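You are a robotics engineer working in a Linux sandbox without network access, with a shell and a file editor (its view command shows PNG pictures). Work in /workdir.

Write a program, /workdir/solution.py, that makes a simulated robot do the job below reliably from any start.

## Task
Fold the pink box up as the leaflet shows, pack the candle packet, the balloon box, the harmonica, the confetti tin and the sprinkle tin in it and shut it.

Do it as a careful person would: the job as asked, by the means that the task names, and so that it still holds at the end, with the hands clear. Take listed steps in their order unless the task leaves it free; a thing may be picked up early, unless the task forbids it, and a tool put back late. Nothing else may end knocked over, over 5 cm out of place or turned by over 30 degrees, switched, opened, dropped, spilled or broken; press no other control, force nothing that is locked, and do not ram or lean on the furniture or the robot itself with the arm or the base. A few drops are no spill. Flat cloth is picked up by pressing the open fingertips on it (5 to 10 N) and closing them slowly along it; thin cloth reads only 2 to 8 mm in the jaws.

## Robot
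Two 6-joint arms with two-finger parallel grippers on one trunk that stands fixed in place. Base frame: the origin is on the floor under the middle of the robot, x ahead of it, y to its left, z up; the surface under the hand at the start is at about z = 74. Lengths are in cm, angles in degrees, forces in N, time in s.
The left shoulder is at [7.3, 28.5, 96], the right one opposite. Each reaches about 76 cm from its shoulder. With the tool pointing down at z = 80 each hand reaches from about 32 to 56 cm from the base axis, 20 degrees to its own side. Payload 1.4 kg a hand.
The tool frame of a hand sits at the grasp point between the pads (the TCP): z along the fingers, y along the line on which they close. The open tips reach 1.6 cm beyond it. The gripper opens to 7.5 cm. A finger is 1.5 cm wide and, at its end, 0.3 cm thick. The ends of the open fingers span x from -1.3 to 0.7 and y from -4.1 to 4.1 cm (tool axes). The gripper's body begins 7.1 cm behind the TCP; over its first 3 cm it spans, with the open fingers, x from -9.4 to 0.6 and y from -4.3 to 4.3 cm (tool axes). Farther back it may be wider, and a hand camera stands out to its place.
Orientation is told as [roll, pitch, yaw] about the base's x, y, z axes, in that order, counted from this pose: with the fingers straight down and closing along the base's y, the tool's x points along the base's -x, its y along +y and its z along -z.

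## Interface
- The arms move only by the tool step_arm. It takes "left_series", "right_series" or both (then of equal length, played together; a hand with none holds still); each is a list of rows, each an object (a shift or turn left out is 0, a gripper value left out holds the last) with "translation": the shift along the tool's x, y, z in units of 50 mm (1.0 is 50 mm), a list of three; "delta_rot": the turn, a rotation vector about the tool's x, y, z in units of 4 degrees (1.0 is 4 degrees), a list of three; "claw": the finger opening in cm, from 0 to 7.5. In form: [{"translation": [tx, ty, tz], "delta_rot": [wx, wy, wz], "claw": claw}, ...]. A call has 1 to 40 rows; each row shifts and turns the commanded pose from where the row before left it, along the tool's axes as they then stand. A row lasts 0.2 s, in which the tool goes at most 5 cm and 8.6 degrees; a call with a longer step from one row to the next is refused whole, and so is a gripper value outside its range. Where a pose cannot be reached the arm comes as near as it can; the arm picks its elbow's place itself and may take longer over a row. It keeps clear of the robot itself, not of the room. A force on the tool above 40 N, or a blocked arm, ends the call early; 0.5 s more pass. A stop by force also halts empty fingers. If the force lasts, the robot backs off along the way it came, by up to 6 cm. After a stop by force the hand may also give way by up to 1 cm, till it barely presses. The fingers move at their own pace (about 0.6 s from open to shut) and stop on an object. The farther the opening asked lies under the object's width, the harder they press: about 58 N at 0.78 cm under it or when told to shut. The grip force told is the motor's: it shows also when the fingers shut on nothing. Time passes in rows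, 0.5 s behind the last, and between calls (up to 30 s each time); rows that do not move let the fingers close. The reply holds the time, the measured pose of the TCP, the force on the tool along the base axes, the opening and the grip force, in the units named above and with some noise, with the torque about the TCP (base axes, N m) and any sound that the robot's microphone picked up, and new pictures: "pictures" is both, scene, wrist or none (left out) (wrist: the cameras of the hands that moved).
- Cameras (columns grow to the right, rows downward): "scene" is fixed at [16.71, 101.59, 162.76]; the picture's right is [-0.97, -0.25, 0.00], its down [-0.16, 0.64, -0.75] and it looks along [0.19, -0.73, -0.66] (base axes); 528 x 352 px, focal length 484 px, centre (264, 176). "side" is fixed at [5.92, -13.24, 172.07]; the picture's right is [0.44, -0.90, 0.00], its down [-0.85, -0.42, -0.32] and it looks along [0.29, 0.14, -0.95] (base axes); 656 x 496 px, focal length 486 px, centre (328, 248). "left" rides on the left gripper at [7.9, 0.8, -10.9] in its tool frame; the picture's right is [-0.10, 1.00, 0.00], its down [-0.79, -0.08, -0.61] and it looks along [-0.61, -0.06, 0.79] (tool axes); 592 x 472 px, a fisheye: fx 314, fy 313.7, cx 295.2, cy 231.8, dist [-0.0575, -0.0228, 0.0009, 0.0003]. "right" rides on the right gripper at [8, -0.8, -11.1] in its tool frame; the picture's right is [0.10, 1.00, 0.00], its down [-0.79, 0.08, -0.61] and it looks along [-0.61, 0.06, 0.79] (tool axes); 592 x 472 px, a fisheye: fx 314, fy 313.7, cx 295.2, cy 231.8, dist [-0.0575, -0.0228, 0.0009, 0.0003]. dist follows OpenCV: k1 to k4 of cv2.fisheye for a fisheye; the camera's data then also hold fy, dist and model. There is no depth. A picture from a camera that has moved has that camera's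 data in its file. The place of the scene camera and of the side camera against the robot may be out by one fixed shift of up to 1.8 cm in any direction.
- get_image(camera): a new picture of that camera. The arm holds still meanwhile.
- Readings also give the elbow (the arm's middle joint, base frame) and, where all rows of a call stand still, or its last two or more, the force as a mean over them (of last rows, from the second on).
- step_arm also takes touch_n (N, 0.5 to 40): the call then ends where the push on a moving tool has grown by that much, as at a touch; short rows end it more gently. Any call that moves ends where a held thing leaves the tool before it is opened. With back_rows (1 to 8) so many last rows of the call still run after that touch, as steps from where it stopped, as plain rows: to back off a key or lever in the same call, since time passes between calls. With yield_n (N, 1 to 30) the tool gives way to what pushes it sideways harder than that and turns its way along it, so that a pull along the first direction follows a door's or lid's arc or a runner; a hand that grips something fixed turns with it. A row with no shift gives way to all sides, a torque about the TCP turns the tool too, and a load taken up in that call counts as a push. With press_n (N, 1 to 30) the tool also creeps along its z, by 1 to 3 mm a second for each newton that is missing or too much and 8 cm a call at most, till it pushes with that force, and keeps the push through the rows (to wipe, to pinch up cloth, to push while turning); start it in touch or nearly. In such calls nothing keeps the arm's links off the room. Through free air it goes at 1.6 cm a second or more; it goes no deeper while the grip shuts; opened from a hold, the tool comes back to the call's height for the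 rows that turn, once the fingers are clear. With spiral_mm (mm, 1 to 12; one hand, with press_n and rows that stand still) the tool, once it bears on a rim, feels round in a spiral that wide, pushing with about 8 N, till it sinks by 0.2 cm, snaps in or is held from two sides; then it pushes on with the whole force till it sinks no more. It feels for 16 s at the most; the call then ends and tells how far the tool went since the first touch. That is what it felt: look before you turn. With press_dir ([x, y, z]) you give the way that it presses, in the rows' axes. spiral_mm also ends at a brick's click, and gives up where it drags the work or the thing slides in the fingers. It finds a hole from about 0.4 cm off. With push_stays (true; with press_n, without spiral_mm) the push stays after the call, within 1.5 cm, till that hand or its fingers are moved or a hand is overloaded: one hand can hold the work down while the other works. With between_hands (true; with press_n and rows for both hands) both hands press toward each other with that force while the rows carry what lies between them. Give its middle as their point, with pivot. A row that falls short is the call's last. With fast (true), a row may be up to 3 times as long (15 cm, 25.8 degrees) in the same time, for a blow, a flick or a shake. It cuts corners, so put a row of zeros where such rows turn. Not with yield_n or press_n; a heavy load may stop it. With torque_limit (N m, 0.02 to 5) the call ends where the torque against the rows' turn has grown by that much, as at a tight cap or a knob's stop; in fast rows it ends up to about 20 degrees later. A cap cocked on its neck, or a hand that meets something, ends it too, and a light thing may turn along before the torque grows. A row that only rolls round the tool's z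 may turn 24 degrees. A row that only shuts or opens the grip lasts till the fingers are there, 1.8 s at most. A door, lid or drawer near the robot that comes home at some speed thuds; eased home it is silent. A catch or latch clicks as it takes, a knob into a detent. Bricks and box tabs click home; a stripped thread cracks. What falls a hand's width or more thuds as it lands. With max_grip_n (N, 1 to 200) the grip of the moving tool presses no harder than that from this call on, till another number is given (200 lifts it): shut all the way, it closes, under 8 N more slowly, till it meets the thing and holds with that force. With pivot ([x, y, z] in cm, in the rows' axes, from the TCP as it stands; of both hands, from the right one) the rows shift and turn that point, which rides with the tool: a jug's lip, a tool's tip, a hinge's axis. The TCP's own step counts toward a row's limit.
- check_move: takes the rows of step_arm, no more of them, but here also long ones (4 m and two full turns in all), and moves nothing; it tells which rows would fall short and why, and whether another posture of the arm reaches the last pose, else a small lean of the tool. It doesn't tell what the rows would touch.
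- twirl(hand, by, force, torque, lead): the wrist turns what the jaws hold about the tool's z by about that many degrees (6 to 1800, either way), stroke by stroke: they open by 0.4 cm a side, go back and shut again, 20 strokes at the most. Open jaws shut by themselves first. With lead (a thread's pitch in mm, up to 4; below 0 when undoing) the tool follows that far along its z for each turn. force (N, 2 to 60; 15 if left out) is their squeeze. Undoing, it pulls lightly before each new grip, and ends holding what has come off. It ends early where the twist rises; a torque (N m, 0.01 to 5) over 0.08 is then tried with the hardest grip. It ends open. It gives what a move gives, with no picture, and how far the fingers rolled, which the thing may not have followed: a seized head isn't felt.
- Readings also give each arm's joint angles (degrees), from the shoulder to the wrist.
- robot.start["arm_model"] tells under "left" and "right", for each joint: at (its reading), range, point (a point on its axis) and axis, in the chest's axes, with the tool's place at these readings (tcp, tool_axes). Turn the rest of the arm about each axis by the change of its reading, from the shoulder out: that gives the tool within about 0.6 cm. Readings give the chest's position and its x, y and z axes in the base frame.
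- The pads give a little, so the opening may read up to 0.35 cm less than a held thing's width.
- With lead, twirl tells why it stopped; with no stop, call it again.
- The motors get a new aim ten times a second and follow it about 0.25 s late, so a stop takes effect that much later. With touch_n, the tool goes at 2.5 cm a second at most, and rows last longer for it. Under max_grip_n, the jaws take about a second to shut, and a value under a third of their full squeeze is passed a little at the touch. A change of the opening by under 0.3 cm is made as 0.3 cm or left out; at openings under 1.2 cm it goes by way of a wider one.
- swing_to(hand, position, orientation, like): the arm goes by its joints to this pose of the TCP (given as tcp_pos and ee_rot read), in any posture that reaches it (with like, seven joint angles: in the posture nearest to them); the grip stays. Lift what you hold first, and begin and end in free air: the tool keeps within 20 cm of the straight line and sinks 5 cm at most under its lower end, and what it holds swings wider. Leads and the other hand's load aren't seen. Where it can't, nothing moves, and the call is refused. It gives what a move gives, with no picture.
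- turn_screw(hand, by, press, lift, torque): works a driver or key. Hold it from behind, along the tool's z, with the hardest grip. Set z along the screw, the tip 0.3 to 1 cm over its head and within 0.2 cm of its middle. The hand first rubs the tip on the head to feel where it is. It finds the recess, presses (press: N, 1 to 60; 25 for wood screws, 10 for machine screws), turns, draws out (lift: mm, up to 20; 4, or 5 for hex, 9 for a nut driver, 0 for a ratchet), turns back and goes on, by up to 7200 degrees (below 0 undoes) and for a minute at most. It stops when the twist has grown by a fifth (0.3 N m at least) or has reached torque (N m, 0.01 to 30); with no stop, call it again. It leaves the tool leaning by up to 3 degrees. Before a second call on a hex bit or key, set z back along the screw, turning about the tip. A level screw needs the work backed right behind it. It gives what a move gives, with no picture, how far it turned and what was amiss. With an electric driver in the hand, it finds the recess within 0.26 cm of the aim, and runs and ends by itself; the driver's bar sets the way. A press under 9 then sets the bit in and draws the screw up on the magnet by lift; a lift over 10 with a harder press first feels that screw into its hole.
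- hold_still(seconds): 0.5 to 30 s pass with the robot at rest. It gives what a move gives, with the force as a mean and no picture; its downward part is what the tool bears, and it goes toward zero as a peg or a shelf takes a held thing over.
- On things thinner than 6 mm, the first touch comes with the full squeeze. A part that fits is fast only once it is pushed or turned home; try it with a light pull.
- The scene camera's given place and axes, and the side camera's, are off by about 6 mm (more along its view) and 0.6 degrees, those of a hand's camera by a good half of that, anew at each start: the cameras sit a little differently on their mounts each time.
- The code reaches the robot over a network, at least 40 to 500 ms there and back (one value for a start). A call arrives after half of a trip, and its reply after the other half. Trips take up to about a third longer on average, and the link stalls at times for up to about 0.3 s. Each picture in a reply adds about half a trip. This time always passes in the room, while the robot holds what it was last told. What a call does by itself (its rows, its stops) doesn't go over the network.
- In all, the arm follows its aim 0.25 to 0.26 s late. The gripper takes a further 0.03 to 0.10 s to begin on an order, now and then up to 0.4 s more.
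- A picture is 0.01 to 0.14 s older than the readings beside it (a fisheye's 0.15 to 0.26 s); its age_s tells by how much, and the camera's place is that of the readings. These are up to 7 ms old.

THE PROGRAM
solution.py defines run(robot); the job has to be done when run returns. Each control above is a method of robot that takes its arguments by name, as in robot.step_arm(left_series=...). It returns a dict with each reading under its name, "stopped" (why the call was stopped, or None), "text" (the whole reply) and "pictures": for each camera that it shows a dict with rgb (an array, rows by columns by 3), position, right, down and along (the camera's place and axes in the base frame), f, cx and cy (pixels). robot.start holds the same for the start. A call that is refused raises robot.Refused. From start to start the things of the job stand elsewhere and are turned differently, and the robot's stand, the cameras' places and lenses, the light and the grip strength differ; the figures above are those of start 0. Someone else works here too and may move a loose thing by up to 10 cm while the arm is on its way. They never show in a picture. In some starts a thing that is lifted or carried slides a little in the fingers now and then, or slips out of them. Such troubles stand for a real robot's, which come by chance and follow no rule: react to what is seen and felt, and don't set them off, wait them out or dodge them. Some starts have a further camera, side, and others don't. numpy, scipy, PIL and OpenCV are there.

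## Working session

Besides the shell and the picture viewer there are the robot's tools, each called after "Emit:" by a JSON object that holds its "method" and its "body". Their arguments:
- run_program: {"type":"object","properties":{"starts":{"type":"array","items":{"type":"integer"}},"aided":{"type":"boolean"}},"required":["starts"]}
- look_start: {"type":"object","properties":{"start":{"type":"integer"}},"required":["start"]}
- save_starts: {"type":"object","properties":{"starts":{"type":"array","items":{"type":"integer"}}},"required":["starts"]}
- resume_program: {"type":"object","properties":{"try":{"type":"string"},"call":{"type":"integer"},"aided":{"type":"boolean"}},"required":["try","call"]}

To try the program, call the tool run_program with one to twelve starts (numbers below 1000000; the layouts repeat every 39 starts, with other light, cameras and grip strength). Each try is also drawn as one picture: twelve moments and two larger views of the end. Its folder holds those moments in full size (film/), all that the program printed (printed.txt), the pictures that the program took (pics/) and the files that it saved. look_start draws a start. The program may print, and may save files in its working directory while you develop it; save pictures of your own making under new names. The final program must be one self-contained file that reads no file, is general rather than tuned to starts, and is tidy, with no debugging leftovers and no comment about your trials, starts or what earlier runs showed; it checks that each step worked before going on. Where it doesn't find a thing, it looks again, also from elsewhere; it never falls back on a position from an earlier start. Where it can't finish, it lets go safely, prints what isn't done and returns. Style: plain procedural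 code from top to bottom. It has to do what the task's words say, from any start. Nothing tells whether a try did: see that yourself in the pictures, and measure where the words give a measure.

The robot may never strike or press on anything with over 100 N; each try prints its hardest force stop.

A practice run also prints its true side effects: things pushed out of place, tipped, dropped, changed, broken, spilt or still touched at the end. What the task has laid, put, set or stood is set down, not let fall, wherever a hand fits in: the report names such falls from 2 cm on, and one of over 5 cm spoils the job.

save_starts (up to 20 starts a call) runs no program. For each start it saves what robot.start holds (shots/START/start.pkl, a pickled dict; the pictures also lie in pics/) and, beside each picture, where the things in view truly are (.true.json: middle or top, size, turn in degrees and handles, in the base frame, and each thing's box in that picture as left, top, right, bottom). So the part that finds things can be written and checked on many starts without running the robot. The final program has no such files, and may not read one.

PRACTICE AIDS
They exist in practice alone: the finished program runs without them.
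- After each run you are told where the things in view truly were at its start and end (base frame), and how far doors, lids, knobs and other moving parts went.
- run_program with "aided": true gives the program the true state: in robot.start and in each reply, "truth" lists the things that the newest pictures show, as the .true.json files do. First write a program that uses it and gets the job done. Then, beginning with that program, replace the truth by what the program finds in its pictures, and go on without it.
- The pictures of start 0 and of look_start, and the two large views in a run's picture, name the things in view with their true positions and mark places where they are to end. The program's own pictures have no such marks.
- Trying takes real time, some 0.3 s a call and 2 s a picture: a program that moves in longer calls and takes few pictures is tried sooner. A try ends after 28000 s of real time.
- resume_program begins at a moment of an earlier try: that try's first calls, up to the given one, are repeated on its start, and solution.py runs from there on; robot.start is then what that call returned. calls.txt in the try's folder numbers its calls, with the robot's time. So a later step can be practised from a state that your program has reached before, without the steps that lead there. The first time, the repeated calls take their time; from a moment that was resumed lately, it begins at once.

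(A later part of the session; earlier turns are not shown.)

```bash
cd /workdir && cat src/4_fold.py | head -330
```

```text
# ---------------------------------------------------------------- folding with one hand

WIDTH = {'sideL': 3.9, 'sideR': 3.9, 'wingL': 2.88, 'wingR': 2.88, 'flap': 3., 'hood': 4.38}


def tip(flip, y=0.):
    return np.array([-.2, y * flip, 1.6])


def jaws(K, rise, place, flip, y=0., lean=0.):
    """Pose with the jaws across the crease K and a fingertip at a place of its cross-section.

    The hand stands at the angle rise over the unfolded panel and leans along the crease by lean;
    y picks the fingertip: half the opening, negative for the inner one.
    """
    return K @ at(rx(rise - 90) @ ry(lean) @ rz(90 - 90 * flip) @ DOWN, place, tip(flip, y))


def corner(lean):
    """How much deeper than its middle the lower corner of a leaning fingertip lies."""
    return .85 * sin(abs(lean))


def come(hand, pose, claw, *panels, height=6., or_else=()):
    """Hovers over pose(), which follows the box, looks, and comes down to it."""
    for _ in range(3):
        first = pose()
        hover(hand, first, claw, height)
        look(hand, *panels, or_else=or_else)
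        if gap(first, pose())[0] < 2:
            break
    go(hand, shift(pose(), [0, 0, 1]))
    go(hand, pose(), step=.6)


def pin(K, flip, rise, claw, depth, z=.07, force=0., pull=0., step=.9, rows=1, grip=True):
    """Queues a pose of the left hand in which its inner fingertip presses the card at a depth behind the crease."""
    go('left', jaws(K, rise, [0, -depth, z], flip, -claw / 2), push=K[:3, :3] @ [0, -pull, -force], point=tip(flip, -claw / 2),
       claw=claw if grip else None, step=step, rows=rows)


def pin_force(name):
    """How hard to pin the card; near the shoulder the joints' friction adds much to the force that is read."""
    return np.interp(np.linalg.norm((crease(name)[:3, 3] - shoulder('left'))[:2]), (20, 34), (21, 26 if WIDTH[name] > 3.5 else 24))


def prise(name, flip, grip, level):
    """Gets a flat panel's edge off the table: the jaws squeeze it toward the crease and roll."""
    K, claw, force = crease(name), WIDTH[name] + 2.1, pin_force(name)
    pin(K, flip, level, claw, 1.3, z=1)
    settle('left')
    pin(K, flip, level, claw, 1.3, step=.5)
    pin(K, flip, level, claw, 1.3, force=force, step=.5, rows=6)
    send()
    pin(K, flip, level, claw - .9, 1., force=force, step=2, grip=False)
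    go('left', push=None, claw=0)
    send(rest=4, max_grip_n=grip)
    rise = 122 if name == 'hood' else 114
    while rise > 100 and ease('left', jaws(K, rise, [0, -1, 0], flip, -claw / 2)) < 0:
        rise -= 2
    pin(K, flip, rise, opening('left'), 1., force=force, step=.4, rows=8, grip=False)
    arm['left']['claw'] = opening('left')
    pin(K, flip, rise, claw, 1., z=1.5, step=1)
    pin(K, flip, 90, 7.5, 2.4, z=2.5, step=2)
    send()
    go('left', rows=1)
    send(max_grip_n=200, rest=0)


def stroke(name, flip, peak):
    """Bends a raised panel further: the inner fingertip pins the card while the outer pad carries the edge round.

    The pad keeps the same spot on the edge all the way, since it would jam in sliding. Returns the angle aimed at.
    """
    K, width, start = crease(name), WIDTH[name], angle(name)
    steep = start > 55 and peak > 115
    over = .9 if steep else width * sin(start)
    lead = .25 if 18 < start and not steep else 0
    depth = 5.2 if steep else min(6.8 - width * cos(start), 3.5 if width < 3.5 else 3.)
    force = pin_force(name)

    def touch(a):
        c = over - lead * min(1, (a - start) / 50)
        _, y, z = polar(width, a) + [0, depth - .3, -.27]
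        rise = 90 + atan(z, y) - np.degrees(np.arcsin(min(c / np.hypot(y, z), 1)))
        if a < rise:
            return rise, np.sqrt(max(y * y + z * z - c * c, 0)) - .15
        _, y, z = polar(width - c, a) + [0, depth - .3, 0]
        return 90 + atan(z, y), np.hypot(y, z) - .15

    top = start
    while top < (peak if start > 18 or name == 'hood' else start + min(42, 28 + start)):
        rise, claw = touch(top + 1)
        if rise > 125 or ease('left', jaws(K, rise, [0, -depth, 0], flip, -claw / 2)) < 0:
            break
        top += 1
    wide = min(7.5, width * cos(start) + depth + .7 + steep)
    pin(K, flip, 88, wide, depth, z=1.5, step=2)
    pin(K, flip, 88, wide, depth, step=.5)
    pin(K, flip, 88, wide, depth, force=force, step=.5, rows=6)
    send()
    if steep:
        pin(K, flip, touch(start)[0], wide, depth, force=force)
    else:
        pin(K, flip, 88, depth - .45 + width * cos(start), depth, force=force, pull=3, step=.5, rows=2)
    for a in np.linspace(start, top, max(3, int((top - start) / 15)) + 1)[1:]:
        load = np.interp(a, (75, 120), (force, 17)) if peak > 115 else force
        pin(K, flip, *touch(a), depth, force=load, pull=np.interp(a, (100, 160), (4, 0)))
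    if top > 150:
        claw = touch(180)[1]
        for rise, z in ((90, .2), (87, .1), (86.5, .05)):
            go('left', jaws(K, rise, [0, -depth, z], flip, -claw / 2), push=[0, 0, -20], point=tip(flip), claw=claw, step=.9, rows=2)
    for a in np.arange(top, 95, -22)[1:]:
        pin(K, flip, *touch(a), depth, force=load)
    pin(K, flip, touch(min(top, 110))[0], 7.5, depth, force=load, rows=4)
    pin(K, flip, 90, 7.5, depth, z=1.5, step=1)
    pin(K, flip, 90, 7.5, depth, z=2.5, step=2)
    send()
    return top


def bending_ease(name, flip):
    upright, *tilted = (ease('left', jaws(crease(name), rise, [0, y, z], flip)) for rise, y, z in ((88, 1.4, 2.5), (106, -1, 0), (120, -1, 0)))
    return min(upright, tilted[0]) + max(tilted[1], 0) / 5


def best_flip(name):
    return max((1, -1), key=lambda flip: bending_ease(name, flip))


def bend(name, peak, goal, place=None):
    """Bends a panel of the flat blank up, stroke by stroke, till it rests at the angle goal; the box is kept near place."""
    if place:
        bring(*place)
    flip, grips = best_flip(name), cycle((18, 22, 15) if name in ('flap', 'hood') else (15, 19, 12))
    levels = cycle((86.5, 86.5, 83, 89.5))
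    peaks = cycle(peak + np.array([2, 5, 8, 11]) if name == 'flap' else [peak])

    def ready():
        return jaws(crease(name), 90, [0, -2.4, 2.5], flip, -3.75)

    def done():
        if gap(arm['left']['aim'], ready())[0] > 3.5:
            come('left', ready, 7.5, height=4)
            send()
        look('left', name)
        return angle(name) >= goal

    def action():
        if place and np.linalg.norm(world['box'][:2, 3] - place) > 4:
            bring(*place)
        elif angle(name) < 4:
            prise(name, flip, next(grips), next(levels))
        else:
            stroke(name, flip, next(peaks) if angle(name) > 35 else peak)

    insist(f'folding the {name}', done, action, tries=14)
    lift_off('left', 5)


def carry(name, box):
    """Slides the box to another place, holding it by a raised side."""
    rise = min(90, angle(name) + 33)
    claw = min(5.6, 3.9 * sin(max(rise - angle(name), 0)) + 2.6)
    deep = .7 + claw * cos(rise) / sin(rise) / 1.5

    def grip(flip, off=0., out=deep, K=None):
        return jaws(crease(name) if K is None else K, rise, polar(out, rise, off), flip)

    there = box @ inv(world['box']) @ crease(name)
    flip, _ = choose('left', lambda flip, _: [grip(flip), grip(flip, K=there)], (0,))
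    come('left', lambda: grip(flip, claw / 2 - .9, 4.5), claw, height=3)
    go('left', grip(flip, claw / 2 - .9), step=1.2)
    go('left', grip(flip, .3), claw=1.6, step=.4)
    go('left', grip(flip), claw=0)
    wait('left', 2)
    send()
    if not .03 < opening('left') < 1:
        raise Trouble('the side is not between the fingers')
    world['box'] = box
    go('left', grip(flip), push=[0, 0, -1], step=2, rows=3)
    wait('left', 2)
    go('left', grip(flip, claw / 2 - .9, deep + .2), claw=claw, step=1, rows=3)
    go('left', above('left', grip(flip, claw / 2 - .9, 5), 2.5))
    send()
    look('left', name)


def bring(x, y, yaw=0, within=2.):
    """Puts the box at a place unless it is there already; taking hold of a low side shoves it, which is allowed for."""
    box, name = frame(rz(yaw), [x, y, TABLE]), 'sideL' if angle('sideL') > 25 else 'sideR'
    miss = -crease(name)[:3, 1] * np.interp(angle(name), (30, 55), (2.3, 0))

    def action():
        aim = shift(box, -miss)
        carry(name, aim)
        miss[:] = np.clip(world['box'] - aim, -2.5, 2.5)[:3, 3]

    insist('moving the box', lambda: gap(box, world['box'])[0] < within and gap(box, world['box'])[1] < 3 * within, action)


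def sweep_ear(end):
    """Swings a front ear in: one fingertip pins the floor near its corner and the other goes round it."""
    sx, name = (-1 if end == 'L' else 1), 'front ear' + end

    def pose(heading, claw, flip, z=0.):
        out = np.array([sx * cos(heading), -sin(heading), 0])
        K = world['box'] @ frame(np.c_[np.cross(out, [0, 0, 1]), out, [0, 0, 1]], [sx * 7.45, -4.33, .2 + z])
        return jaws(K, 94, [0, 0, 0], flip, -claw / 2)

    flip, _ = choose('left', lambda flip, _: [pose(heading, 4, flip) for heading in (38, 100)], (0,))
    come('left', lambda: pose(38, 7.5, flip), 7.5)
    go('left', push=[0, 0, -25], point=tip(flip, -3.75), step=.5, rows=3)
    send()
    for heading, claw in ((48, 6.), (65, 5.), (85, 3.5), (100, 2.), (100, .8)):
        go('left', pose(heading, claw, flip), push=[0, 0, -25], point=tip(flip, -claw / 2), claw=claw, step=.5)
    send()
    go('left', pose(100, 6, flip), push=[0, 0, -25], point=tip(flip, -3), claw=6, step=.9, rows=3)
    go('left', pose(100, 6, flip, 1), step=1)
    go('left', pose(100, 6, flip, 7))
    send()
    look('left', name)


# ---------------------------------------------------------------- the front wall, with both hands

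SPRUNG = {'front': 52, 'top': 38, 'inner': 56, 'sideL': 67, 'sideR': 67, 'front earL': 75, 'front earR': 75}
FRONT_FLIP, FRONT_LEAN = -1, 30


def swing(hand, K, pose, point, goal, force, skew, stride=18):
    """Pushes a panel round its crease; pose(a) puts the finger on it at angle a, and the push grows while the panel lags."""
    def spoke(T):
        return put(inv(K) @ T, point)[1:]

    grid = np.arange(goal - 160, goal + 40, 5.)
    table = np.degrees(np.unwrap([np.arctan2(*spoke(pose(a))[::-1]) for a in grid]))

    def reached():
        return float(np.interp((atan(*spoke(where(hand))[::-1]) - table[20] + 180) % 360 - 180 + table[20], table, grid))

    now, push = reached(), force / 2
    for k in range(18):
        aim = min(goal, now + (stride if k else stride / 2))
        direction = polar(-push * np.tan(np.radians(skew(now))), np.interp((now + aim) / 2, grid, table), -push)
        go(hand, pose(aim), push=K[:3, :3] @ direction, point=point, step=.6, rows=4)
        send(may_stall=True)
        now = reached()
        if now > goal - 4:
            break
        lag = 1.5 * np.radians(aim - now) * np.hypot(*spoke(where(hand)))
        push = float(np.clip(push + (0 if k else force / 2) + np.clip(lag, -.7, 1.3), 0, 14))
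    return now


def anchor():
    """The left hand pins the back of the floor."""
    def pose(flip, lean):
        return jaws(world['box'] @ frame(rz(180), [0, 4.5, THICK]), 118, [0, 0, .15], flip, 0, lean)

    way = choose('left', lambda flip, lean: [pose(flip, lean)], (20, 30))
    come('left', lambda: pose(*way), 0, 'front')
    go('left', push=[0, 0, -22], step=.5, rows=3)
    send()


def front_jaws(rise, y, z, claw, side=1):
    """Pose of the right hand with its outer (side 1) or inner fingertip at a place before the front crease."""
    return jaws(crease('front'), rise, np.r_[0, y, z] + polar(corner(FRONT_LEAN), rise), FRONT_FLIP, side * claw / 2, FRONT_LEAN)


def front_step(rise, y, z, pull=0., lift=0., claw=7.5, side=1, **options):
    go('right', front_jaws(rise, y, z, claw, side), push=crease('front')[:3, :3] @ [0, -pull, lift],
       point=tip(FRONT_FLIP, side * claw / 2), claw=claw, step=.6, **options)


def raise_front():
    """The right hand's outer finger lifts the front wall, then holds it upright while the inner one pins the floor."""
    come('right', lambda: front_jaws(58, 7.4, 1., 7.5), 7.5)
    if angle('front') < 35:
        front_step(58, 5.6, .25)
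        settle('right')
        front_step(58, 4.3, .15)
        front_step(58, 4.3, .15, pull=5)
        send()
        swing('right', crease('front'), lambda a: front_jaws(58 + a / 4, *polar(4.2, a)[1:], 7.5), tip(FRONT_FLIP, 3.75),
              82, 4.5, lambda a: 45 + a / 6)
        for a in (55, 28):
            front_step(58 + a / 4, *polar(4.3, a + 2)[1:])
    extra = np.zeros(6)
    for rise, y, z, pull, lift, claw in ((66, 4.2, .7, 0, 0, 7.5), (70, 2.3, .7, 0, 0, 7.5), (82, 1.9, 1.1, 3, 1.5, 7.5),
                                         (90, 1., 1.3, 5, 1, 6.4), (91, .05, 1., 6, 0, 5.4), (91, .05, .3, 6, 0, 5.4)):
        front_step(rise, y, z, pull, lift, claw, more=extra)
        send()
        extra = extra + .6 * lack('right')
    front_step(91, -5.35, .13, 6, -17, 5.4, -1, more=extra, rows=4)
    front_step(91, -5.35, .13, 0, -17, 5.4, -1, rows=2)
    send()
    world['angles'].update({'front': 87, 'sideL': 53, 'sideR': 54, 'front earL': 105, 'front earR': 105})


def stand_near_side():
    """Stands the near side upright, so that its ear snaps under the wall top."""
    def pose(y, z=2.):
        return jaws(crease('sideL', 3.5), 90, [0, y, z], 1, 0, 45)

    come('left', lambda: pose(1.8), 4.6)
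    settle('left')
    go('left', pose(-1.9), claw=3.6, step=.4, push=crease('sideL')[:3, :3] @ [0, -2, 0])
    wait('left', 2)
    go('left', pose(.6, 2.5), claw=4, step=.6)
    go('left', pose(1., 7))
    send()
    world['angles'].update({'sideL': 77, 'front earL': 94})


def stand_far_side():
    """Stands the far side upright likewise, with one fingertip on the floor."""
    def pose(claw, z=.13):
        return jaws(crease('sideR', -2.5), 92, [0, -4.2, z + corner(30)], -1, -claw / 2, -30)

    def press(claw, pull=0., **options):
        go('left', pose(claw), push=crease('sideR')[:3, :3] @ [0, -pull, -22], point=tip(-1, -claw / 2), claw=claw, **options)

    come('left', lambda: pose(7.5, 1), 7.5, 'sideL')
    settle('left')
    go('left', pose(7.5), step=.5)
    press(7.5, step=.5, rows=4)
```

```bash
cd /workdir && cat src/4_fold.py | tail -n +331
```

```text
    press(4.3, 3, step=.4)
    send()
    press(7.5, 3, step=.8, rows=3)
    lift_off('left')
    world['angles'].update({'sideR': 79, 'front earR': 93})
    look('left', 'sideR')


def roll_hood():
    """The left fingertip rolls the inner wall over the ears, till the right hand's inner finger can take it."""
    K = crease('front') @ frame(p=[-6, -.15, 4.1])

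    def pose(a, rise=None, by=(0, 0, 0)):
        place = polar(np.interp(a, (130, 170), (3.3, 2.9)), a) + by
        return jaws(K, rise or np.interp(a, (130, 180, 265), (152, 145, 139)), place, -1, 0, -3)

    go('left', pose(110, 152, [0, -5, 4]), claw=0, joint=True)
    go('left', pose(118, 152, [0, 0, 1.3]), step=1.5)
    settle('left')
    go('left', pose(125, 152), step=.5)
    send()
    return swing('left', K, pose, tip(-1), 222, 5, lambda a: max(10, 165 - a), stride=16)


def squeeze_front():
    """The right hand takes the inner wall over from the left one and closes it on the front wall."""
    go('left', push=None, more=-.45 * arm['left']['sag'], rows=3)
    send()
    for claw in (5.4, 3.2):
        front_step(90, .1, .7, claw=claw, rows=4)
        send()
    go('left', step=1, rows=2)
    go('left', shift(arm['left']['aim'], [0, 0, 4]))
    send()
    for claw in (2.4, 1.7, 1.2, .9):
        front_step(90, .1, .7, claw=claw, rows=2)
    send()
    go('right', claw=0)
    wait('right', 3)
    send(max_grip_n=45)
    world['angles'].update({**LOCKED, 'top': 72, 'inner': 106})


def catch_tabs():
    """The left fingertip bears on the wall top while the right hand eases its grip, so that the tabs drop into their slots."""
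    def pose(z):
        return jaws(crease('front', -6), 150, [0, -.35, WALL + .55 + z], -1, 0, -3)

    go('left', pose(1.5))
    look('left')
    go('left', pose(1))
    settle('left')
    go('left', pose(0), step=.3)
    go('left', push=[0, 0, -13], rows=6)
    send(may_stall=True)
    go('right', push=[0, 0, -20], rows=5)
    for grip in (45, 24, 14, 9, 6):
        go('right', push=None, claw=0, rows=2)
        send(max_grip_n=grip)
    go('right', rows=3)
    go('right', claw=7.5, step=1, rows=6)
    wait('right', 2)
    send(max_grip_n=200)
    lift_off('right', 7)
    aside('right')
    lift_off('left', 4)


def press_home():
    """Presses the top of the front wall till the tabs click into their slots."""
    def pose(flip, z=0.):
        return jaws(crease('front') @ frame(rz(90), [0, -.45, WALL + .1]), 90, [0, 0, z], flip)

    flip, _ = choose('left', lambda flip, _: [pose(flip)], (0,))
    come('left', lambda: pose(flip, 1.4), 0, or_else=[SPRUNG])
    if angle('inner') < 80:
        raise Trouble('the tabs have not caught')
    settle('left')
    go('left', pose(flip), step=.3)
    for force in (10, 20, 30):
        go('left', push=[0, 0, -force], rows=4)
    send()
    lift_off('left')
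    world['angles'].update(LOCKED)
    look('left', or_else=[SPRUNG])
    world['pressed'] = True


def lock_front():
    if angle('inner') < 80:
        anchor()
        raise_front()
        lift_off('left')
        stand_near_side()
        stand_far_side()
        roll_hood()
        squeeze_front()
        catch_tabs()
    press_home()


# ---------------------------------------------------------------- the back wall and the lid

def side_grip(flip, out=0.):
    return jaws(crease('sideR', 1.7 + out), 90, [0, 0, 3.1 + out], flip, 0, 45 if flip < 0 else 37)


def hold_side(flip):
    """The right hand takes the far side near the front and holds the box down; with flip 1 it is clear of the lid's way."""
    come('right', lambda: side_grip(flip, 1.5), 3., height=4)
    settle('right')
    go('right', side_grip(flip), step=.6)
    go('right', claw=0)
    wait('right', 3)
    send()
    if not .03 < opening('right') < 1:
        raise Trouble('the side is not between the fingers')
    go('right', push=[0, 0, -10], rows=3)
    send()


def free_side(flip):
    go('right', rows=3)
    go('right', claw=2.5)
    wait('right', 2)
    go('right', side_grip(flip, 1.8), step=1)
    go('right', shift(side_grip(flip, 3), -5 * world['box'][:3, 1]))
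    send()


def tuck_ear(end):
    """Folds a back ear flat against its side, so that it springs back no further than square."""
    sx, name = (-1 if end == 'L' else 1), 'back ear' + end
    start = angle(name) - 38

    def pose(a, flip, lean, z=2.3):
        return jaws(world['box'] @ frame(rz(90), [sx * (9.65 - 2.9 * sin(a)), 6.33 + 2.9 * cos(a), z]), 90, [0, 0, 0], flip, 0, lean)

    way = choose('left', lambda *way: [pose(start, *way, 9), pose(start, *way), pose(90, *way), pose(155, *way)], (0, 15, -15) if end == 'L' else (0, 15, 25, 35))
    come('left', lambda: pose(start, *way), 0)
    settle('left')
    axes = world['box'][:3, :3]
    for a in np.linspace(start, 150, 9)[1:]:
        go('left', pose(a, *way), step=1., push=axes @ [-sx * cos(a), -sin(a), 0])
    go('left', pose(157, *way), push=axes @ [sx * 2.5, 0, 0], rows=2)
    send()
    go('left', pose(140, *way), rows=2)
    go('left', pose(140, *way, 9))
    go('left', claw=7.5, rows=3)
    wait('left', 2)
    look('left', name)


def lid_pose(total):
    """The lid's pose when it has turned by so much in all: the back wall stands up first."""
    back = min(total, 88)
    return world['box'] @ folded({'back': back, 'lid': total - back})['lid']


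def lid_turn():
    return angle('back') + angle('lid')


def lift_lid():
    """Raises back wall and lid by a wing, far enough for a finger to get under them."""
    def pose(total, flip, z=1.1):
        return jaws(lid_pose(total) @ frame(rz(90), [-9.22, 17.5, 0]), 90, [0, 0, z], flip, 0, 35)

    flip, _ = choose('left', lambda flip, _: [pose(total, flip) for total in (0, 30, 56)], (0,))
    come('left', lambda: pose(lid_turn(), flip), 3)
    settle('left')
    go('left', claw=0)
    wait('left', 4)
    send(max_grip_n=20)
    for total in np.linspace(lid_turn(), 56, 11)[1:]:
        go('left', pose(total, flip), step=1.5, push=lid_pose(total)[:3, 2] * 1.5)
    for total in (49, 42, 35):
        go('left', pose(total, flip), step=1.5)
    go('left', claw=3)
    wait('left', 2)
    go('left', pose(35, flip, 7))
    send(max_grip_n=200)
    world['angles'].update(back=12)
    look('left', 'back')


def lid_finger(total, flip, lean, off=0.):
    """Pose of the left hand with its fingertips on the outside of the lid, near the flap."""
    rise, inward = np.interp(total, (30, 170), (55, 63)), np.interp(total, (100, 140), (2.3, 3))
    place = put(inv(world['box']) @ lid_pose(total), [0, 23, 0]) - polar(inward, max(total, rise + 23), -.3 - off)
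    return jaws(world['box'], rise, place, flip, 0, lean)


def push_lid(goal, last):
    """Puts a finger behind the lid and pushes it round to goal. Returns the flip and lean, which serve up to last."""
    way = choose('left', lambda *way: [lid_finger(total, *way) for total in (lid_turn(), goal, last)], (0, 15, -15, 30, -30))
    come('left', lambda: lid_finger(lid_turn(), *way, 2.5), 0)
    go('left', lid_finger(lid_turn(), *way, 1), step=1.5)
    for total in np.linspace(lid_turn(), goal, int((goal - lid_turn()) / 10) + 2)[1:]:
        go('left', lid_finger(total, *way), push=lid_pose(total)[:3, 2] * 2, step=1.2)
    send()
    return way


def stand_lid():
    """Creases the back wall and the lid, and lets them spring back to where they rest."""
    way = push_lid(115, 115)
    for total in (110, 90, 70, 55):
        go('left', lid_finger(total, *way), step=1.5)
    go('left', lid_finger(55, *way, 3))
    lift_off('left')
    go('left', claw=7.5, rows=3)
    world['angles'].update(back=42, lid=7)
    look('left', 'back')


def horn(rise, flip, depth=.8, by=(0, 0, 0)):
    """Pose and opening of the right hand with its inner finger hooked over the front wall like a shoehorn."""
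    claw = (.8 * cos(rise) + .93) / sin(rise) + .2
    return jaws(world['box'] @ frame(rz(180), [0, -5.85, 4.18]), rise, polar(-depth, rise) + by, flip, -claw / 2), claw


def hook_front():
    flip, _ = choose('right', lambda flip, _: [horn(38, flip)[0], horn(68, flip)[0]], (0,))
    come('right', lambda: horn(38, flip, by=(0, 3, 1.5))[0], horn(38, flip)[1], height=3)
    go('right', horn(38, flip, by=(0, .7, .4))[0], step=1)
    settle('right')
    go('right', horn(38, flip, by=(0, -.3, .3))[0], step=.4)
    send()
    world['box'] = shift(world['box'], .15 * world['box'][:3, 1])
    go('right', horn(38, flip)[0], rows=3)
    send()
    return flip


def shut_lid():
    """The left hand lowers the lid while the right one guides the flap in behind the front wall."""
    def lower(total, down, back=.3, rows=3):
        go('left', shift(lid_finger(total, *way), back * world['box'][:3, 1]), push=[0, 0, -down], step=.8, rows=rows)
        send()

    def guide(rise):
        pose, claw = horn(rise, flip)
        go('right', pose, push=2 * world['box'][:3, 1], point=(0, 0, -2), claw=claw, step=.5, rows=3)
        send()

    def stuck():
        return (where('left') - arm['left']['aim'])[2, 3]

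    hold_side(1)
    way = push_lid(142, 175)
    free_side(1)
    lower(150, 1, 0)
    world['angles'].update(back=86, lid=64)
    flip = hook_front()
    lower(156, 1, 0)
    for rise in (48, 58, 68):
        guide(rise)
    for total in (158, 163, 168, 172, 174):
        lower(total, 2.5)
        if stuck() > .7 and total < 165:
            guide(77)
            lower(total + 2, 2.5)
        elif stuck() > 2:
            break
        elif total == 168:
            guide(68)
    last = total if stuck() > 2 else 180
    lower(last - 6, 2)
    go('right', horn(60, flip, depth=-.7)[0], claw=2.2, step=.5, rows=4)
    go('right', horn(60, flip, depth=-4)[0])
    send()
    if last == 180:
        lower(180, 3)
        lower(180, 7)
    for total in (180, 177, 172, 165, 155, 135, 115, 95):
        if total <= last:
            lower(total, 0, rows=2)
    go('left', lid_finger(95, *way, 3))
    lift_off('left')
    go('right', claw=7.5)
    lift_off('right', 5)
    world['angles'].update(back=40, lid=42)
    look('right', 'back', 'lid', or_else=[{'back': 87, 'lid': 95, 'flap': 84}])
```

```bash
cd /workdir && cat src/5_items.py src/6_main.py src/9_dev.py; cat tools/build.py
```

```text
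# ---------------------------------------------------------------- the things to pack

# Length, width and height of each thing, and its place on the box's floor.
THINGS = {'candle packet': ((7., 4., 1.7), (3.6, -1.75)), 'balloon box': ((5., 4.5, 1.8), (-5.6, 1.9)),
          'harmonica': ((7., 2.5, 1.7), (-4.7, -2.55)), 'confetti tin': ((4.4, 4.4, 1.7), (4.7, 3.)),
          'sprinkle tin': ((4., 4., 1.8), (-.3, 3.5))}
SCANS = [('right', 46, -16, 22), ('right', 30, -24, 0), ('right', 50, 0, 32), ('left', 47, 22, 25), ('left', 30, 18, 0),
         ('left', 50, 5, 35), ('right', 32, -4, 0), ('right', 56, -28, 35), ('right', 42, -34, 10)]
LOW, HIGH = 2.6, 5.1        # carrying heights over the other things and over the walls


def footprint(name):
    half = np.array(THINGS[name][0][:2]) / 2
    return half * AROUND / (1 if 'tin' in name else np.abs(AROUND).max(1, keepdims=True))


def distance_to(name, T, points):
    """How far points of the table lie outside a thing's footprint."""
    local = np.abs((points - T[:2, 3]) @ T[:2, :2])
    half = np.array(THINGS[name][0][:2]) / 2
    return np.linalg.norm(local, axis=-1) - half[0] if 'tin' in name else (local - half).max(-1)


def fit_thing(name, blob, viewer):
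    """Lays a thing's silhouette round a blob of points at the height of its top; returns its pose and the misfit."""
    level, reach = TABLE + 1.75, (blob @ AROUND.T).max(0)
    floor = TABLE + THICK * on_floor(blob.mean(0))
    heights = [THINGS[name][0][2]] + [0.] * (name != 'harmonica')
    body = np.concatenate([at_height(footprint(name), z) for z in heights])

    def errors(x):
        rays = put(frame(rz(x[2]), [x[0], x[1], floor]), body) - viewer
        shadow = viewer[:2] + rays[:, :2] * (level - viewer[2]) / rays[:, 2:]
        return np.r_[(shadow @ AROUND.T).max(0) + x[3] - reach, 2 * x[3]]

    side = cv2.minAreaRect(blob.astype(np.float32))[2]
    best = min((least_squares(errors, [*blob.mean(0), yaw, 0], loss='soft_l1', f_scale=.1, x_scale=[1, 1, 20, 1])
                for yaw in (side, side + 90)), key=lambda fit: fit.cost)
    yaw = 0 if 'tin' in name else (best.x[2] + 90) % 180 - 90
    return frame(rz(yaw), [*best.x[:2], floor]), np.sqrt(np.mean(best.fun ** 2)) + abs(best.x[3]) / 3


def find_things(picture, camera):
    """The things that show whole in a picture, each told by its colour and its size."""
    step, found = .125, {}
    red, blue, light = np.moveaxis(from_above(picture, camera, picture['hues'], TABLE + 1.75, step), -1, 0)
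    hue, strong = atan(blue, red), np.hypot(red, blue) > .24
    white = (np.abs(red - .04) < .16) & (np.abs(blue + .04) < .15) & (light > .7)
    masks = {'candle packet': (blue - red > .44) & (blue > .015), 'balloon box': strong & (hue > -68) & (hue < -25),
             'confetti tin': strong & (hue < -118) & (blue < -.17), 'sprinkle tin': strong & (hue > -108) & (hue < -72),
             'harmonica': white}
    for name, mask in masks.items():
        mask = cv2.medianBlur((mask & (light > .12)).astype(np.uint8), 3)
        joined = mask if name == 'harmonica' else cv2.dilate(mask, np.ones((5, 5), np.uint8))
        _, labels, stats, _ = cv2.connectedComponentsWithStats(joined)
        area, fits = np.prod(THINGS[name][0][:2]) / step ** 2, []
        for k in np.nonzero((stats[:, 4] > .5 * area) & (stats[:, 4] < 3 * area))[0]:
            blob = np.argwhere((labels == k) & ((mask > 0) | white)) * step + MAP_CORNER
            if mask[labels == k].sum() > .25 * area:
                fits.append(fit_thing(name, blob, camera[:3, 3]))
        fits = [(T, error) for T, error in fits if error < .4 and plausible(name, T, picture, camera, found)]
        if fits:
            found[name] = min(fits, key=lambda fit: fit[1])[0]
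    return found


def plausible(name, T, picture, camera, found):
    """Whether a find is in clear and steep view, lies on the table or in the box, and is not the label of another thing."""
    x, y, z = camera[:3, 3] - T[:3, 3]
    top, around = (project(picture, camera, put(T, at_height(footprint(name) + more * AROUND, z))) for more, z in ((0, 1.7), (1.5, 0)))
    ground = sample(picture['teal'], around, 0) + (sample(picture['evidence'], around, 0) > 0)
    others = {**world['things'], **found} if name == 'harmonica' else {}
    return (atan(z, np.hypot(x, y)) > 28 and ground.mean() > .25 and sample(picture['clear'], top, 0).mean() > .8
            and all(distance_to(thing, U, T[:2, 3]) > 0 for thing, U in others.items() if thing != name))


def on_floor(place):
    x, y, _ = put(inv(world['box']), [*place[:2], TABLE])
    return abs(x) < 9 and abs(y) < 6.3


def note_things(picture, hand):
    """Notes the things that a picture shows and returns their names."""
    found = find_things(picture, eye(hand))
    world['things'].update(found)
    return set(found)


def scan_table(wanted, least=1):
    """Pictures the table from one place after another till the wanted things are found; notes where the table is."""
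    wanted, last = set(wanted), None
    for count, (hand, *view) in enumerate(SCANS, 1):
        if last and last != hand:
            aside(last)
        picture, last = overview(hand, *view), hand
        wanted -= note_things(picture, hand)
        world['table'] = np.maximum(world.get('table', 0), from_above(picture, eye(hand), picture['teal'], TABLE, 1.))
        if count >= least and not wanted:
            break
    aside(last)
    if wanted:
        raise Unfinished('finding the ' + ' and the '.join(wanted))


def table_room():
    """For each square centimetre of the map, how far it is from the table's edge and from all that stands on the table."""
    free = (world['table'] > .5).astype(np.uint8)
    for points in [card_points()] + [put(T, at_height(footprint(name), 0)) for name, T in world['things'].items()]:
        hull = cv2.convexHull(np.round(points[:, :2] - MAP_CORNER).astype(np.int32)[:, ::-1])
        cv2.fillPoly(free, [hull], 1)
    free = cv2.morphologyEx(np.pad(free, 4), cv2.MORPH_CLOSE, np.ones((5, 5), np.uint8))
    return cv2.distanceTransform(free, cv2.DIST_L2, 5)[4:-4, 4:-4]


def room_at(x, y):
    return float(map_coordinates(world['room'], [[x - MAP_CORNER[0]], [y - MAP_CORNER[1]]], order=1)[0])


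def holds(name, skews):
    """Ways to hold a thing, the plainest first: the tool's pose in the thing's frame and the width between the fingers."""
    length, width, _ = THINGS[name][0]
    axes = range(0, 360, 15) if 'tin' in name else (0, 180) if length > 6 else (0, 90, 180, 270)
    ways = [(axis, skew, lean, back) for axis in axes for skew in ((0,) if 'tin' in name else skews)
            for lean in (20, 28, 10, 0, 35, 42, 47, 50, -15, -30) for back in (0, .6 if 'tin' in name else 1.3)]
    for axis, skew, lean, back in sorted(ways, key=lambda way: abs(way[1]) + abs(way[2] - 20) + 25 * way[3]):
        hold = at(tool(axis + skew, lean), [-back * cos(axis), -back * sin(axis), .25 + corner(lean)], tip(1))
        yield hold, (length if axis % 180 else width) / cos(skew) + 1.5 * sin(abs(skew))


def obstacles(name):
    """Points of the raised card and of the other things."""
    card = card_points()
    return np.concatenate([card[card[:, 2] > TABLE + 1]] + [put(T, at_height(footprint(thing), z))
                          for thing, T in world['things'].items() if thing != name for z in (.9, 1.8)])


def free_at(hand, pose, claw, points, least):
    """Whether a hand reaches a pose with so much ease, and meets none of the points there."""
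    for T in (pose, shift(pose, [0, 0, HIGH])):
        if ease(hand, T) < least or trunk_room(hand, joints_of(hand, T)) < 1.3:
            return False
    x, y, z = put(inv(pose), points).T
    up, out = 1.6 - z, np.abs(y) - claw / 2
    fingers = np.max([-up, up - 8.7, -out, out - .3 - .42 * up, x - .7, -1.3 - up - x], 0)
    body = np.linalg.norm(balls(hand, joints_of(hand, pose))[7:-2, None] - points, axis=2) - RADII[7:-2, None]
    return min(fingers.min(), body.min()) > 0


def plan_move(name, T, targets, hand='right', skews=(0,), least=6, points=None):
    """A hold that serves where a thing lies and at one of the targets, given as places and headings of the hand; or None."""
    points = obstacles(name) if points is None else points
    for hold, width in holds(name, skews):
        start = T @ hold
        if free_at(hand, start, min(7.5, width + (.9 if on_floor(T[:3, 3]) else 2)), points, least):
            for place, heading in targets:
                end = frame(rz(heading - yaw_of(hold @ frame(DOWN))), place) @ hold
                if free_at(hand, end, width + .3, points[:1] + 99 if on_floor(place) else points, least) and ease(hand, blend(start, end, .5)) > 0:
                    return hand, hold, width, end
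    return None


def slot(name):
    """Where a thing belongs in the box, with the headings of the hand that leave the fingers room there."""
    place = put(world['box'], [*THINGS[name][1], THICK])
    return [(place, yaw_of(world['box']) + heading) for heading in ((75, 85, 65) if name == 'confetti tin' else (0,))]


def plan_staging(name):
    """A move that takes a thing to a free spot on the right, from where it can be packed."""
    spots = [np.array([x, y, TABLE]) for x in np.arange(26, 54, 2.) for y in np.arange(-38, -13, 2.) if room_at(x, y) > 5.5
             and all(np.hypot(x - T[0, 3], y - T[1, 3]) > 9 for thing, T in world['things'].items() if thing != name)]
    spots.sort(key=lambda place: abs(np.linalg.norm((place - shoulder('right'))[:2]) - 38) / 2 + np.linalg.norm(place - world['things'][name][:3, 3]) / 4)
    for hand, least in (('right', 6), ('left', 6), ('right', 0), ('left', 0)):
        targets = [(place, bearing(hand, place) + more) for more in (0, 25, -25) for place in spots[::2]]
        plan = plan_move(name, world['things'][name], targets, hand, (0, 12, -12, 22, -22, 32, -32), least)
        if plan:
            return plan
    return None


def move_thing(name, planner):
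    """Picks a thing up and sets it down as the planner says."""
    plan = planner()
    for attempt in range(4):
        if plan is None:
            raise Trouble(f'there is no way to take the {name}')
        hand, hold, width, end = plan
        start = world['things'][name] @ hold
        if attempt and gap(arm[hand]['aim'], shift(start, [0, 0, 5.5]))[0] < 2.5:
            break
        hover(hand, start, 7.5, 5.5)
        if name not in note_things(take(hand), hand):
            scan_table([name])
        plan = planner()
    else:
        raise Trouble(f'the {name} is not where it was seen')
    inside = on_floor(start[:3, 3])
    go(hand, shift(start, [0, 0, HIGH if inside else 2.2]), claw=min(7.5, width + (1 if inside else 2.4)))
    settle(hand)
    go(hand, start, step=.8)
    go(hand, claw=0)
    wait(hand, 5)
    send(max_grip_n=12)
    if not THINGS[name][0][1] - .6 < opening(hand) < width + .5:
        raise Trouble(f'the {name} is not between the fingers')
    world['carrying'] = True
    go(hand, shift(start, [0, 0, HIGH if inside else LOW]), step=1.5)
    if on_floor(end[:3, 3]) and not inside:
        x, y, _ = put(inv(world['box']), end[:3, 3])
        go(hand, shift(end, world['box'][:3, :3] @ [0, -12.5 - y, LOW]), step=2.5)
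        go(hand, shift(end, world['box'][:3, :3] @ [0, -11 - y, HIGH]), step=1.5)
    go(hand, shift(end, [0, 0, HIGH if inside or on_floor(end[:3, 3]) else LOW]), step=2.5)
    settle(hand)
    go(hand, end, step=.7)
    send(rest=2)
    world['carrying'] = False
    world['things'][name] = end @ inv(hold)
    go(hand, claw=opening(hand) + (.8 if on_floor(end[:3, 3]) else 2))
    wait(hand, 2)
    go(hand, shift(end, [0, 0, 2.2]), step=.8)
    go(hand, shift(end, [0, 0, 6.5]))
    go(hand, claw=7.5)
    wait(hand, 2)
    send(max_grip_n=200)
    note_things(take(hand), hand)
    if hand == 'left':
        aside(hand)


def clear_way():
    """Moves the things that lie where the box is to be folded."""
    def in_way():
        names = [name for name, T in world['things'].items() if T[1, 3] > -10.5]
        return sorted(names, key=lambda name: -np.linalg.norm(world['things'][name][:3, 3] - shoulder('right')))

    def action():
        name = next((name for name in in_way() if plan_staging(name)), in_way()[0])
        move_thing(name, lambda: plan_staging(name))

    insist('clearing the table', lambda: not in_way(), action, tries=9)
    aside('right')


def pack(name):
    def planner():
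        return plan_move(name, world['things'][name], slot(name), least=3) or plan_staging(name)

    insist(f'packing the {name}', lambda: np.linalg.norm(world['things'][name][:3, 3] - slot(name)[0][0]) < 1.5,
           lambda: move_thing(name, planner), tries=5)


# ---------------------------------------------------------------- the job

LEFT_SPOT, MIDDLE_SPOT = 27., 14.


def prepare():
    begin()
    find_blank()
    aside('right')
    survey('left')
    survey('right')
    scan_table(THINGS, 5)
    world['room'] = table_room()
    world['lane'] = choose_lane()


def choose_lane():
    """The x at which the box is folded: near 40, with room on the table all along."""
    return max(np.arange(36, 47.), key=lambda x: min(12, *(room_at(x + 3, y) for y in range(0, 44, 4))) - abs(x - 40) / 10)


def raise_sides():
    first = max(('sideL', 'sideR'), key=lambda name: bending_ease(name, best_flip(name)) + 2 * (name == 'sideL'))
    if bending_ease(first, best_flip(first)) < 16:
        bend(first, 110, 29)
        bring(float(np.clip(world['box'][0, 3], world['lane'], 44)), LEFT_SPOT, within=3)
    bend(first, 110, 53)
    if first == 'sideL':
        bend('sideR', 110, 53, (min(world['lane'], 39), LEFT_SPOT))
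    else:
        bend('sideL', 110, 53, (max(world['lane'], 42), LEFT_SPOT - 3))


def fold_front_ears():
    bring(world['lane'], LEFT_SPOT)
    for end in 'LR':
        insist('folding a front ear', lambda: angle('front ear' + end) > 55, lambda: sweep_ear(end))


def crease_hood():
    bend('hood', 114, 45, (world['lane'], LEFT_SPOT))


def close_front():
    bring(min(world['lane'], 40), MIDDLE_SPOT)
    world['places'].append(world['box'])
    survey('left', VIEWS[1:4])
    survey('right')
    world['pressed'] = False
    insist('locking the front wall', lambda: angle('inner') > 80 and world['pressed'], lock_front, tries=3)


def crease_lid():
    for name, peak, goal in (('flap', 104, 53), ('wingL', 160, 87), ('wingR', 160, 87)):
        bend(name, peak, goal, (world['lane'], MIDDLE_SPOT))


def raise_back():
    bring(min(world['lane'], 40), MIDDLE_SPOT)
    aside('left')
    hold_side(-1)
    for end in 'RL':
        insist('folding a back ear', lambda: angle('back ear' + end) > 85, lambda: tuck_ear(end))
    lift_lid()
    stand_lid()
    free_side(-1)


def place_box():
    aside('right')
    bring(min(world['lane'], 42), 2.5, 10)
    aside('left')


def pack_all():
    for name in THINGS:
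        pack(name)


def shut():
    insist('shutting the lid', lambda: lid_turn() > 170, shut_lid)
    for hand in HANDS:
        aside(hand)


STEPS = [prepare, clear_way, raise_sides, fold_front_ears, crease_hood, close_front, crease_lid, raise_back, place_box, pack_all, shut]


def run(the_robot):
    global robot
    robot = the_robot
    try:
        for step in STEPS:
            step()
    except (Trouble, Unfinished) as why:
        recover()
        print(f'Not done: {why}')


# ================================================================ DEV ONLY
import pickle, os, time, traceback
np.set_printoptions(precision=1, suppress=True, linewidth=200, legacy='1.25')
NAME = {'sideL': 'left side', 'sideR': 'right side', 'front earL': 'left front ear', 'front earR': 'right front ear', 'back earL': 'left back ear',
        'back earR': 'right back ear', 'front': 'front wall', 'top': 'wall top', 'inner': 'inner wall', 'back': 'back wall', 'lid': 'lid',
        'flap': 'lid flap', 'wingL': 'left lid wing', 'wingR': 'right lid wing'}
SHORT = {n: n.replace('front ear', 'fe').replace('back ear', 'be').replace('side', 's').replace('wing', 'w').replace('front', 'fr').replace('inner', 'in') for n in NAME}


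class Rec:
    def __init__(s, r):
        s.angles = {}; s.r, s.start, s.Refused, s.n, s.f, s.truth = r, r.start, r.Refused, 0, open('log.pkl', 'wb'), r.start.get('truth')

    def note(s, *what):
        pickle.dump(what, s.f); s.f.flush()

    def __getattr__(s, name):
        def call(**k):
            rep = getattr(s.r, name)(**k); s.n += 1
            s.truth = rep.get('truth') or s.truth
            s.angles.update(true_angles())
            s.note('call', s.n, name, k, {a: b for a, b in rep.items() if a != 'pictures'})
            if rep.get('heard'): log(f"<{rep['heard']}>")
            if rep.get('stopped'): log(f"<STOP {s.n} {rep['stopped'][:70]}>")
            return rep
        return call


def log(*a):
    print(*a, end=' ', file=LOG, flush=True)


def truth():
    return {t['name'].replace('pink box ', ''): t for t in robot.truth or []}


def true_box():
    b = truth().get('pink box')
    return b and frame(rz(b['yaw']), [*b['centre'][:2], TABLE])


def true_angles():
    t = truth()
    return {n: t[m]['now'] for n, m in NAME.items() if m in t}


def snap(kind, hand, names, picture, **more):
    robot.note(kind, robot.n, hand, names, dict(eye=eye(hand), tool=where(hand), box=world['box'].copy(), angles=dict(world['angles']), claw=opening(hand),
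               other=where(other(hand)), other_claw=opening(other(hand)), gauge=world.get('gauge'), truth=robot.truth, lens=arm[hand]['lens'], step=world.get('step'), **more))


def true_look(hand, *names, **k):
    send()
    picture = take(hand); snap('look', hand, names, picture)
    if true_box() is not None:
        world['box'] = world['gauge'] @ true_box()
    world['angles'].update(robot.angles)
    names = [k for m in names for k in (('top',) if m == 'hood' else (m,))]; b = truth().get('pink box')
    log(f"[{robot.n}", *[f"{SHORT[k]}={true_angles()[k]:.0f}" if k in true_angles() else SHORT[k] + '?' for k in names],
        '?' if not b else '@%.0f,%.0f/%.0f' % (*b['centre'][:2], b['yaw']) + (f" tilt{b['tilt']}" if b['tilt'] > 1 else '') + ']')


_look, _take = look, take
def take(hand):
    picture = _take(hand)
    if 'looking' in world: snap('look', hand, world['looking'][0], picture, real=1, or_else=world['looking'][1])
    return picture


def look(hand, *names, or_else=()):
    world['looking'] = names, or_else; send(); n = robot.n
    try: _look(hand, *names, or_else=or_else)
    except Trouble: log('[LOST', *world['quality'], ']'); raise
    finally: del world['looking']
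    t = true_angles(); B = true_box(); names = [('top' if m == 'hood' else m) for m in names]; o = []
    for k in PANELS:
        off = k in t and abs(t[k] - angle(k)) > (3 if k in names else 9)
        if k in names or off: o.append(f'{SHORT[k]}={angle(k):.0f}' + (f'({t[k]:.0f})' if off else ''))
    e = 0 if B is None else np.linalg.norm((world['gauge'] @ B - world['box'])[:2, 3]); h, m = world['quality']
    place = '@%.0f,%.0f/%.0f' % (*world['box'][:2, 3], yaw_of(world['box']))
    o += [place] * (place != world.get('told')) + ['e%.1f' % e] * int(e > .55) + [f'q{h}/{m}'] * int(h < 2 * m) + ['again'] * (robot.n > n + 1); world['told'] = place
    if o: log(f'[{robot.n}', ' '.join(o) + ']')


def true_find_blank():
    world['box'] = true_box(); world['places'] = [world['box']]
    x = world['box'][0, 3]; world['lane'] = float(max(min(x + 3, 40), 37, x - 10.5))


_calibrate = calibrate
def calibrate():
    _calibrate()
    if true_box() is not None: world['gauge'] = world['box'] @ inv(true_box())
    log('c')


_note_things = note_things
def note_things(picture, hand):
    snap('things', hand, (), picture) if 'box' in world else None
    before = dict(world['things']); r = _note_things(picture, hand); t = truth()
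    if world['step'] != 'prepare':
        log('(' + ' '.join(f"{n[:3]}" + ('' if n not in t else '%.1f' % np.linalg.norm(world['things'][n][:2, 3] - put(world.get('gauge', np.eye(4)), t[n]['centre'])[:2])) for n in r) + ')')
    return r


WATCHING = []
def traced(fn):
    def wrap(*a, **k):
        log(fn.__name__ + ('' if not a or not isinstance(a[0], str) else '(' + a[0] + ')'))
        on = fn.__name__ in WATCH
        if not DRY and not any(arm[h]['rows'] for h in HANDS) and fn.__name__ not in ('swing', 'recover'): save(f'{robot.n}_{fn.__name__}')
        if on: WATCHING.append(fn.__name__)
        try: r = fn(*a, **k)
        finally:
            if on: WATCHING.pop()
        if isinstance(r, float): log(f'>{r:.0f}')
        return r
    wrap.__name__ = fn.__name__
    return wrap


_send = send
def send(*a, **k):
    hands = [h for h in HANDS if arm[h]['rows']]
    if not (WATCHING and hands) or DRY: return _send(*a, **k)
    _send(*a, **k); h = hands[0]; robot.get_image(camera=SPY or h); t = true_angles(); b = truth().get('pink box'); n = world['now']
    B = world['gauge'] @ true_box() if b else world['box']
    log(f"\n  <{robot.n}", *[f"{SHORT[k]}={t[k]:.0f}" for k in SHOW if k in t], '' if not b else '@%.1f,%.1f/%.0f t%d' % (*b['centre'][:2], b['yaw'], b['tilt']),
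        h[0], put(inv(B) @ where(h), [0, 0, 1.6]), 'F', -np.round(B[:3, :3].T @ n[h + '_contact_force']), 'w%.1f>' % n[h + '_grip_width'])


for _n in 'shut_lid prise stroke carry sweep_ear anchor raise_front stand_near_side stand_far_side roll_hood squeeze_front catch_tabs press_home hold_side free_side tuck_ear lift_lid stand_lid push_lid recover swing move_thing scan_table hook_front'.split():
    if _n in globals(): globals()[_n] = traced(globals()[_n])


def save(name):
    pickle.dump((arm, {**world, 'now': {k: v for k, v in world['now'].items() if k != 'pictures'}}, robot.n), open(name + '.ck', 'wb'))


def restore(path):
    a, w, robot.n = pickle.load(open('/workdir/runs/' + path + '.ck', 'rb'))
    arm.update(a); world.update(w)
    if 'left_tcp_pos' in robot.start: world['now'] = robot.start


def run(the_robot):
    global robot, LOG
    LOG = open('trace.txt', 'w'); robot = Rec(the_robot); steps = STEPS
    names = [s.__name__ for s in STEPS]
    if RESUME:
        restore(RESUME); tag = RESUME.split('/')[1]
        steps = STEPS[names.index(tag) + 1:] if tag in names else ([first] if 'first' in globals() else []) + STEPS[names.index(world['step']) + ('first' in globals()):]
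    try:
        for step in steps:
            world['step'] = step.__name__; log(f'\n{step.__name__.upper()} {robot.n}:'); step(); send(); save(step.__name__)
            if step.__name__ == UNTIL: break
        print('end', robot.n, {SHORT[k]: round(v) for k, v in world['angles'].items()})
    except (Trouble, Unfinished) as why:
        log('\nFAILED', why, [f.name for f in traceback.extract_tb(why.__traceback__)][1:]); print('FAILED in', world['step'], robot.n, str(why)[:100])
        if not DRY: recover()
DRY = False
_print = print
def print(*a, **k):
    (_print if 'file' in k or a[0] == 'end' or a[0] == 'FAILED in' else lambda *a: log('{', str(a[0])[:90], '}'))(*a, **k)
"""build.py [final] [resume=RUN/STEP] [until=STEP] [true=look,find_blank] [extra=file]"""
import sys,glob
o=dict(a.split('=') if '=' in a else (a,1) for a in sys.argv[1:])
s=''.join(open(f).read() for f in sorted(glob.glob('/workdir/src/[1-8]_*.py')))
if 'final' not in o:
    s+=open('/workdir/src/9_dev.py').read()+f"RESUME={o.get('resume')!r};UNTIL={o.get('until')!r};WATCH={o.get('watch','').split(',')!r};SPY={o.get('spy')!r};SHOW={o.get('show','front,top,inner,sideL,sideR').replace('_',' ').split(',')!r}\n"
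    for n in filter(None,o.get('true','').split(',')): s+=f'{n}=true_{n}\n'
    if 'extra' in o: s+=open(o['extra']).read()
open('/workdir/solution.py','w').write(s)
```

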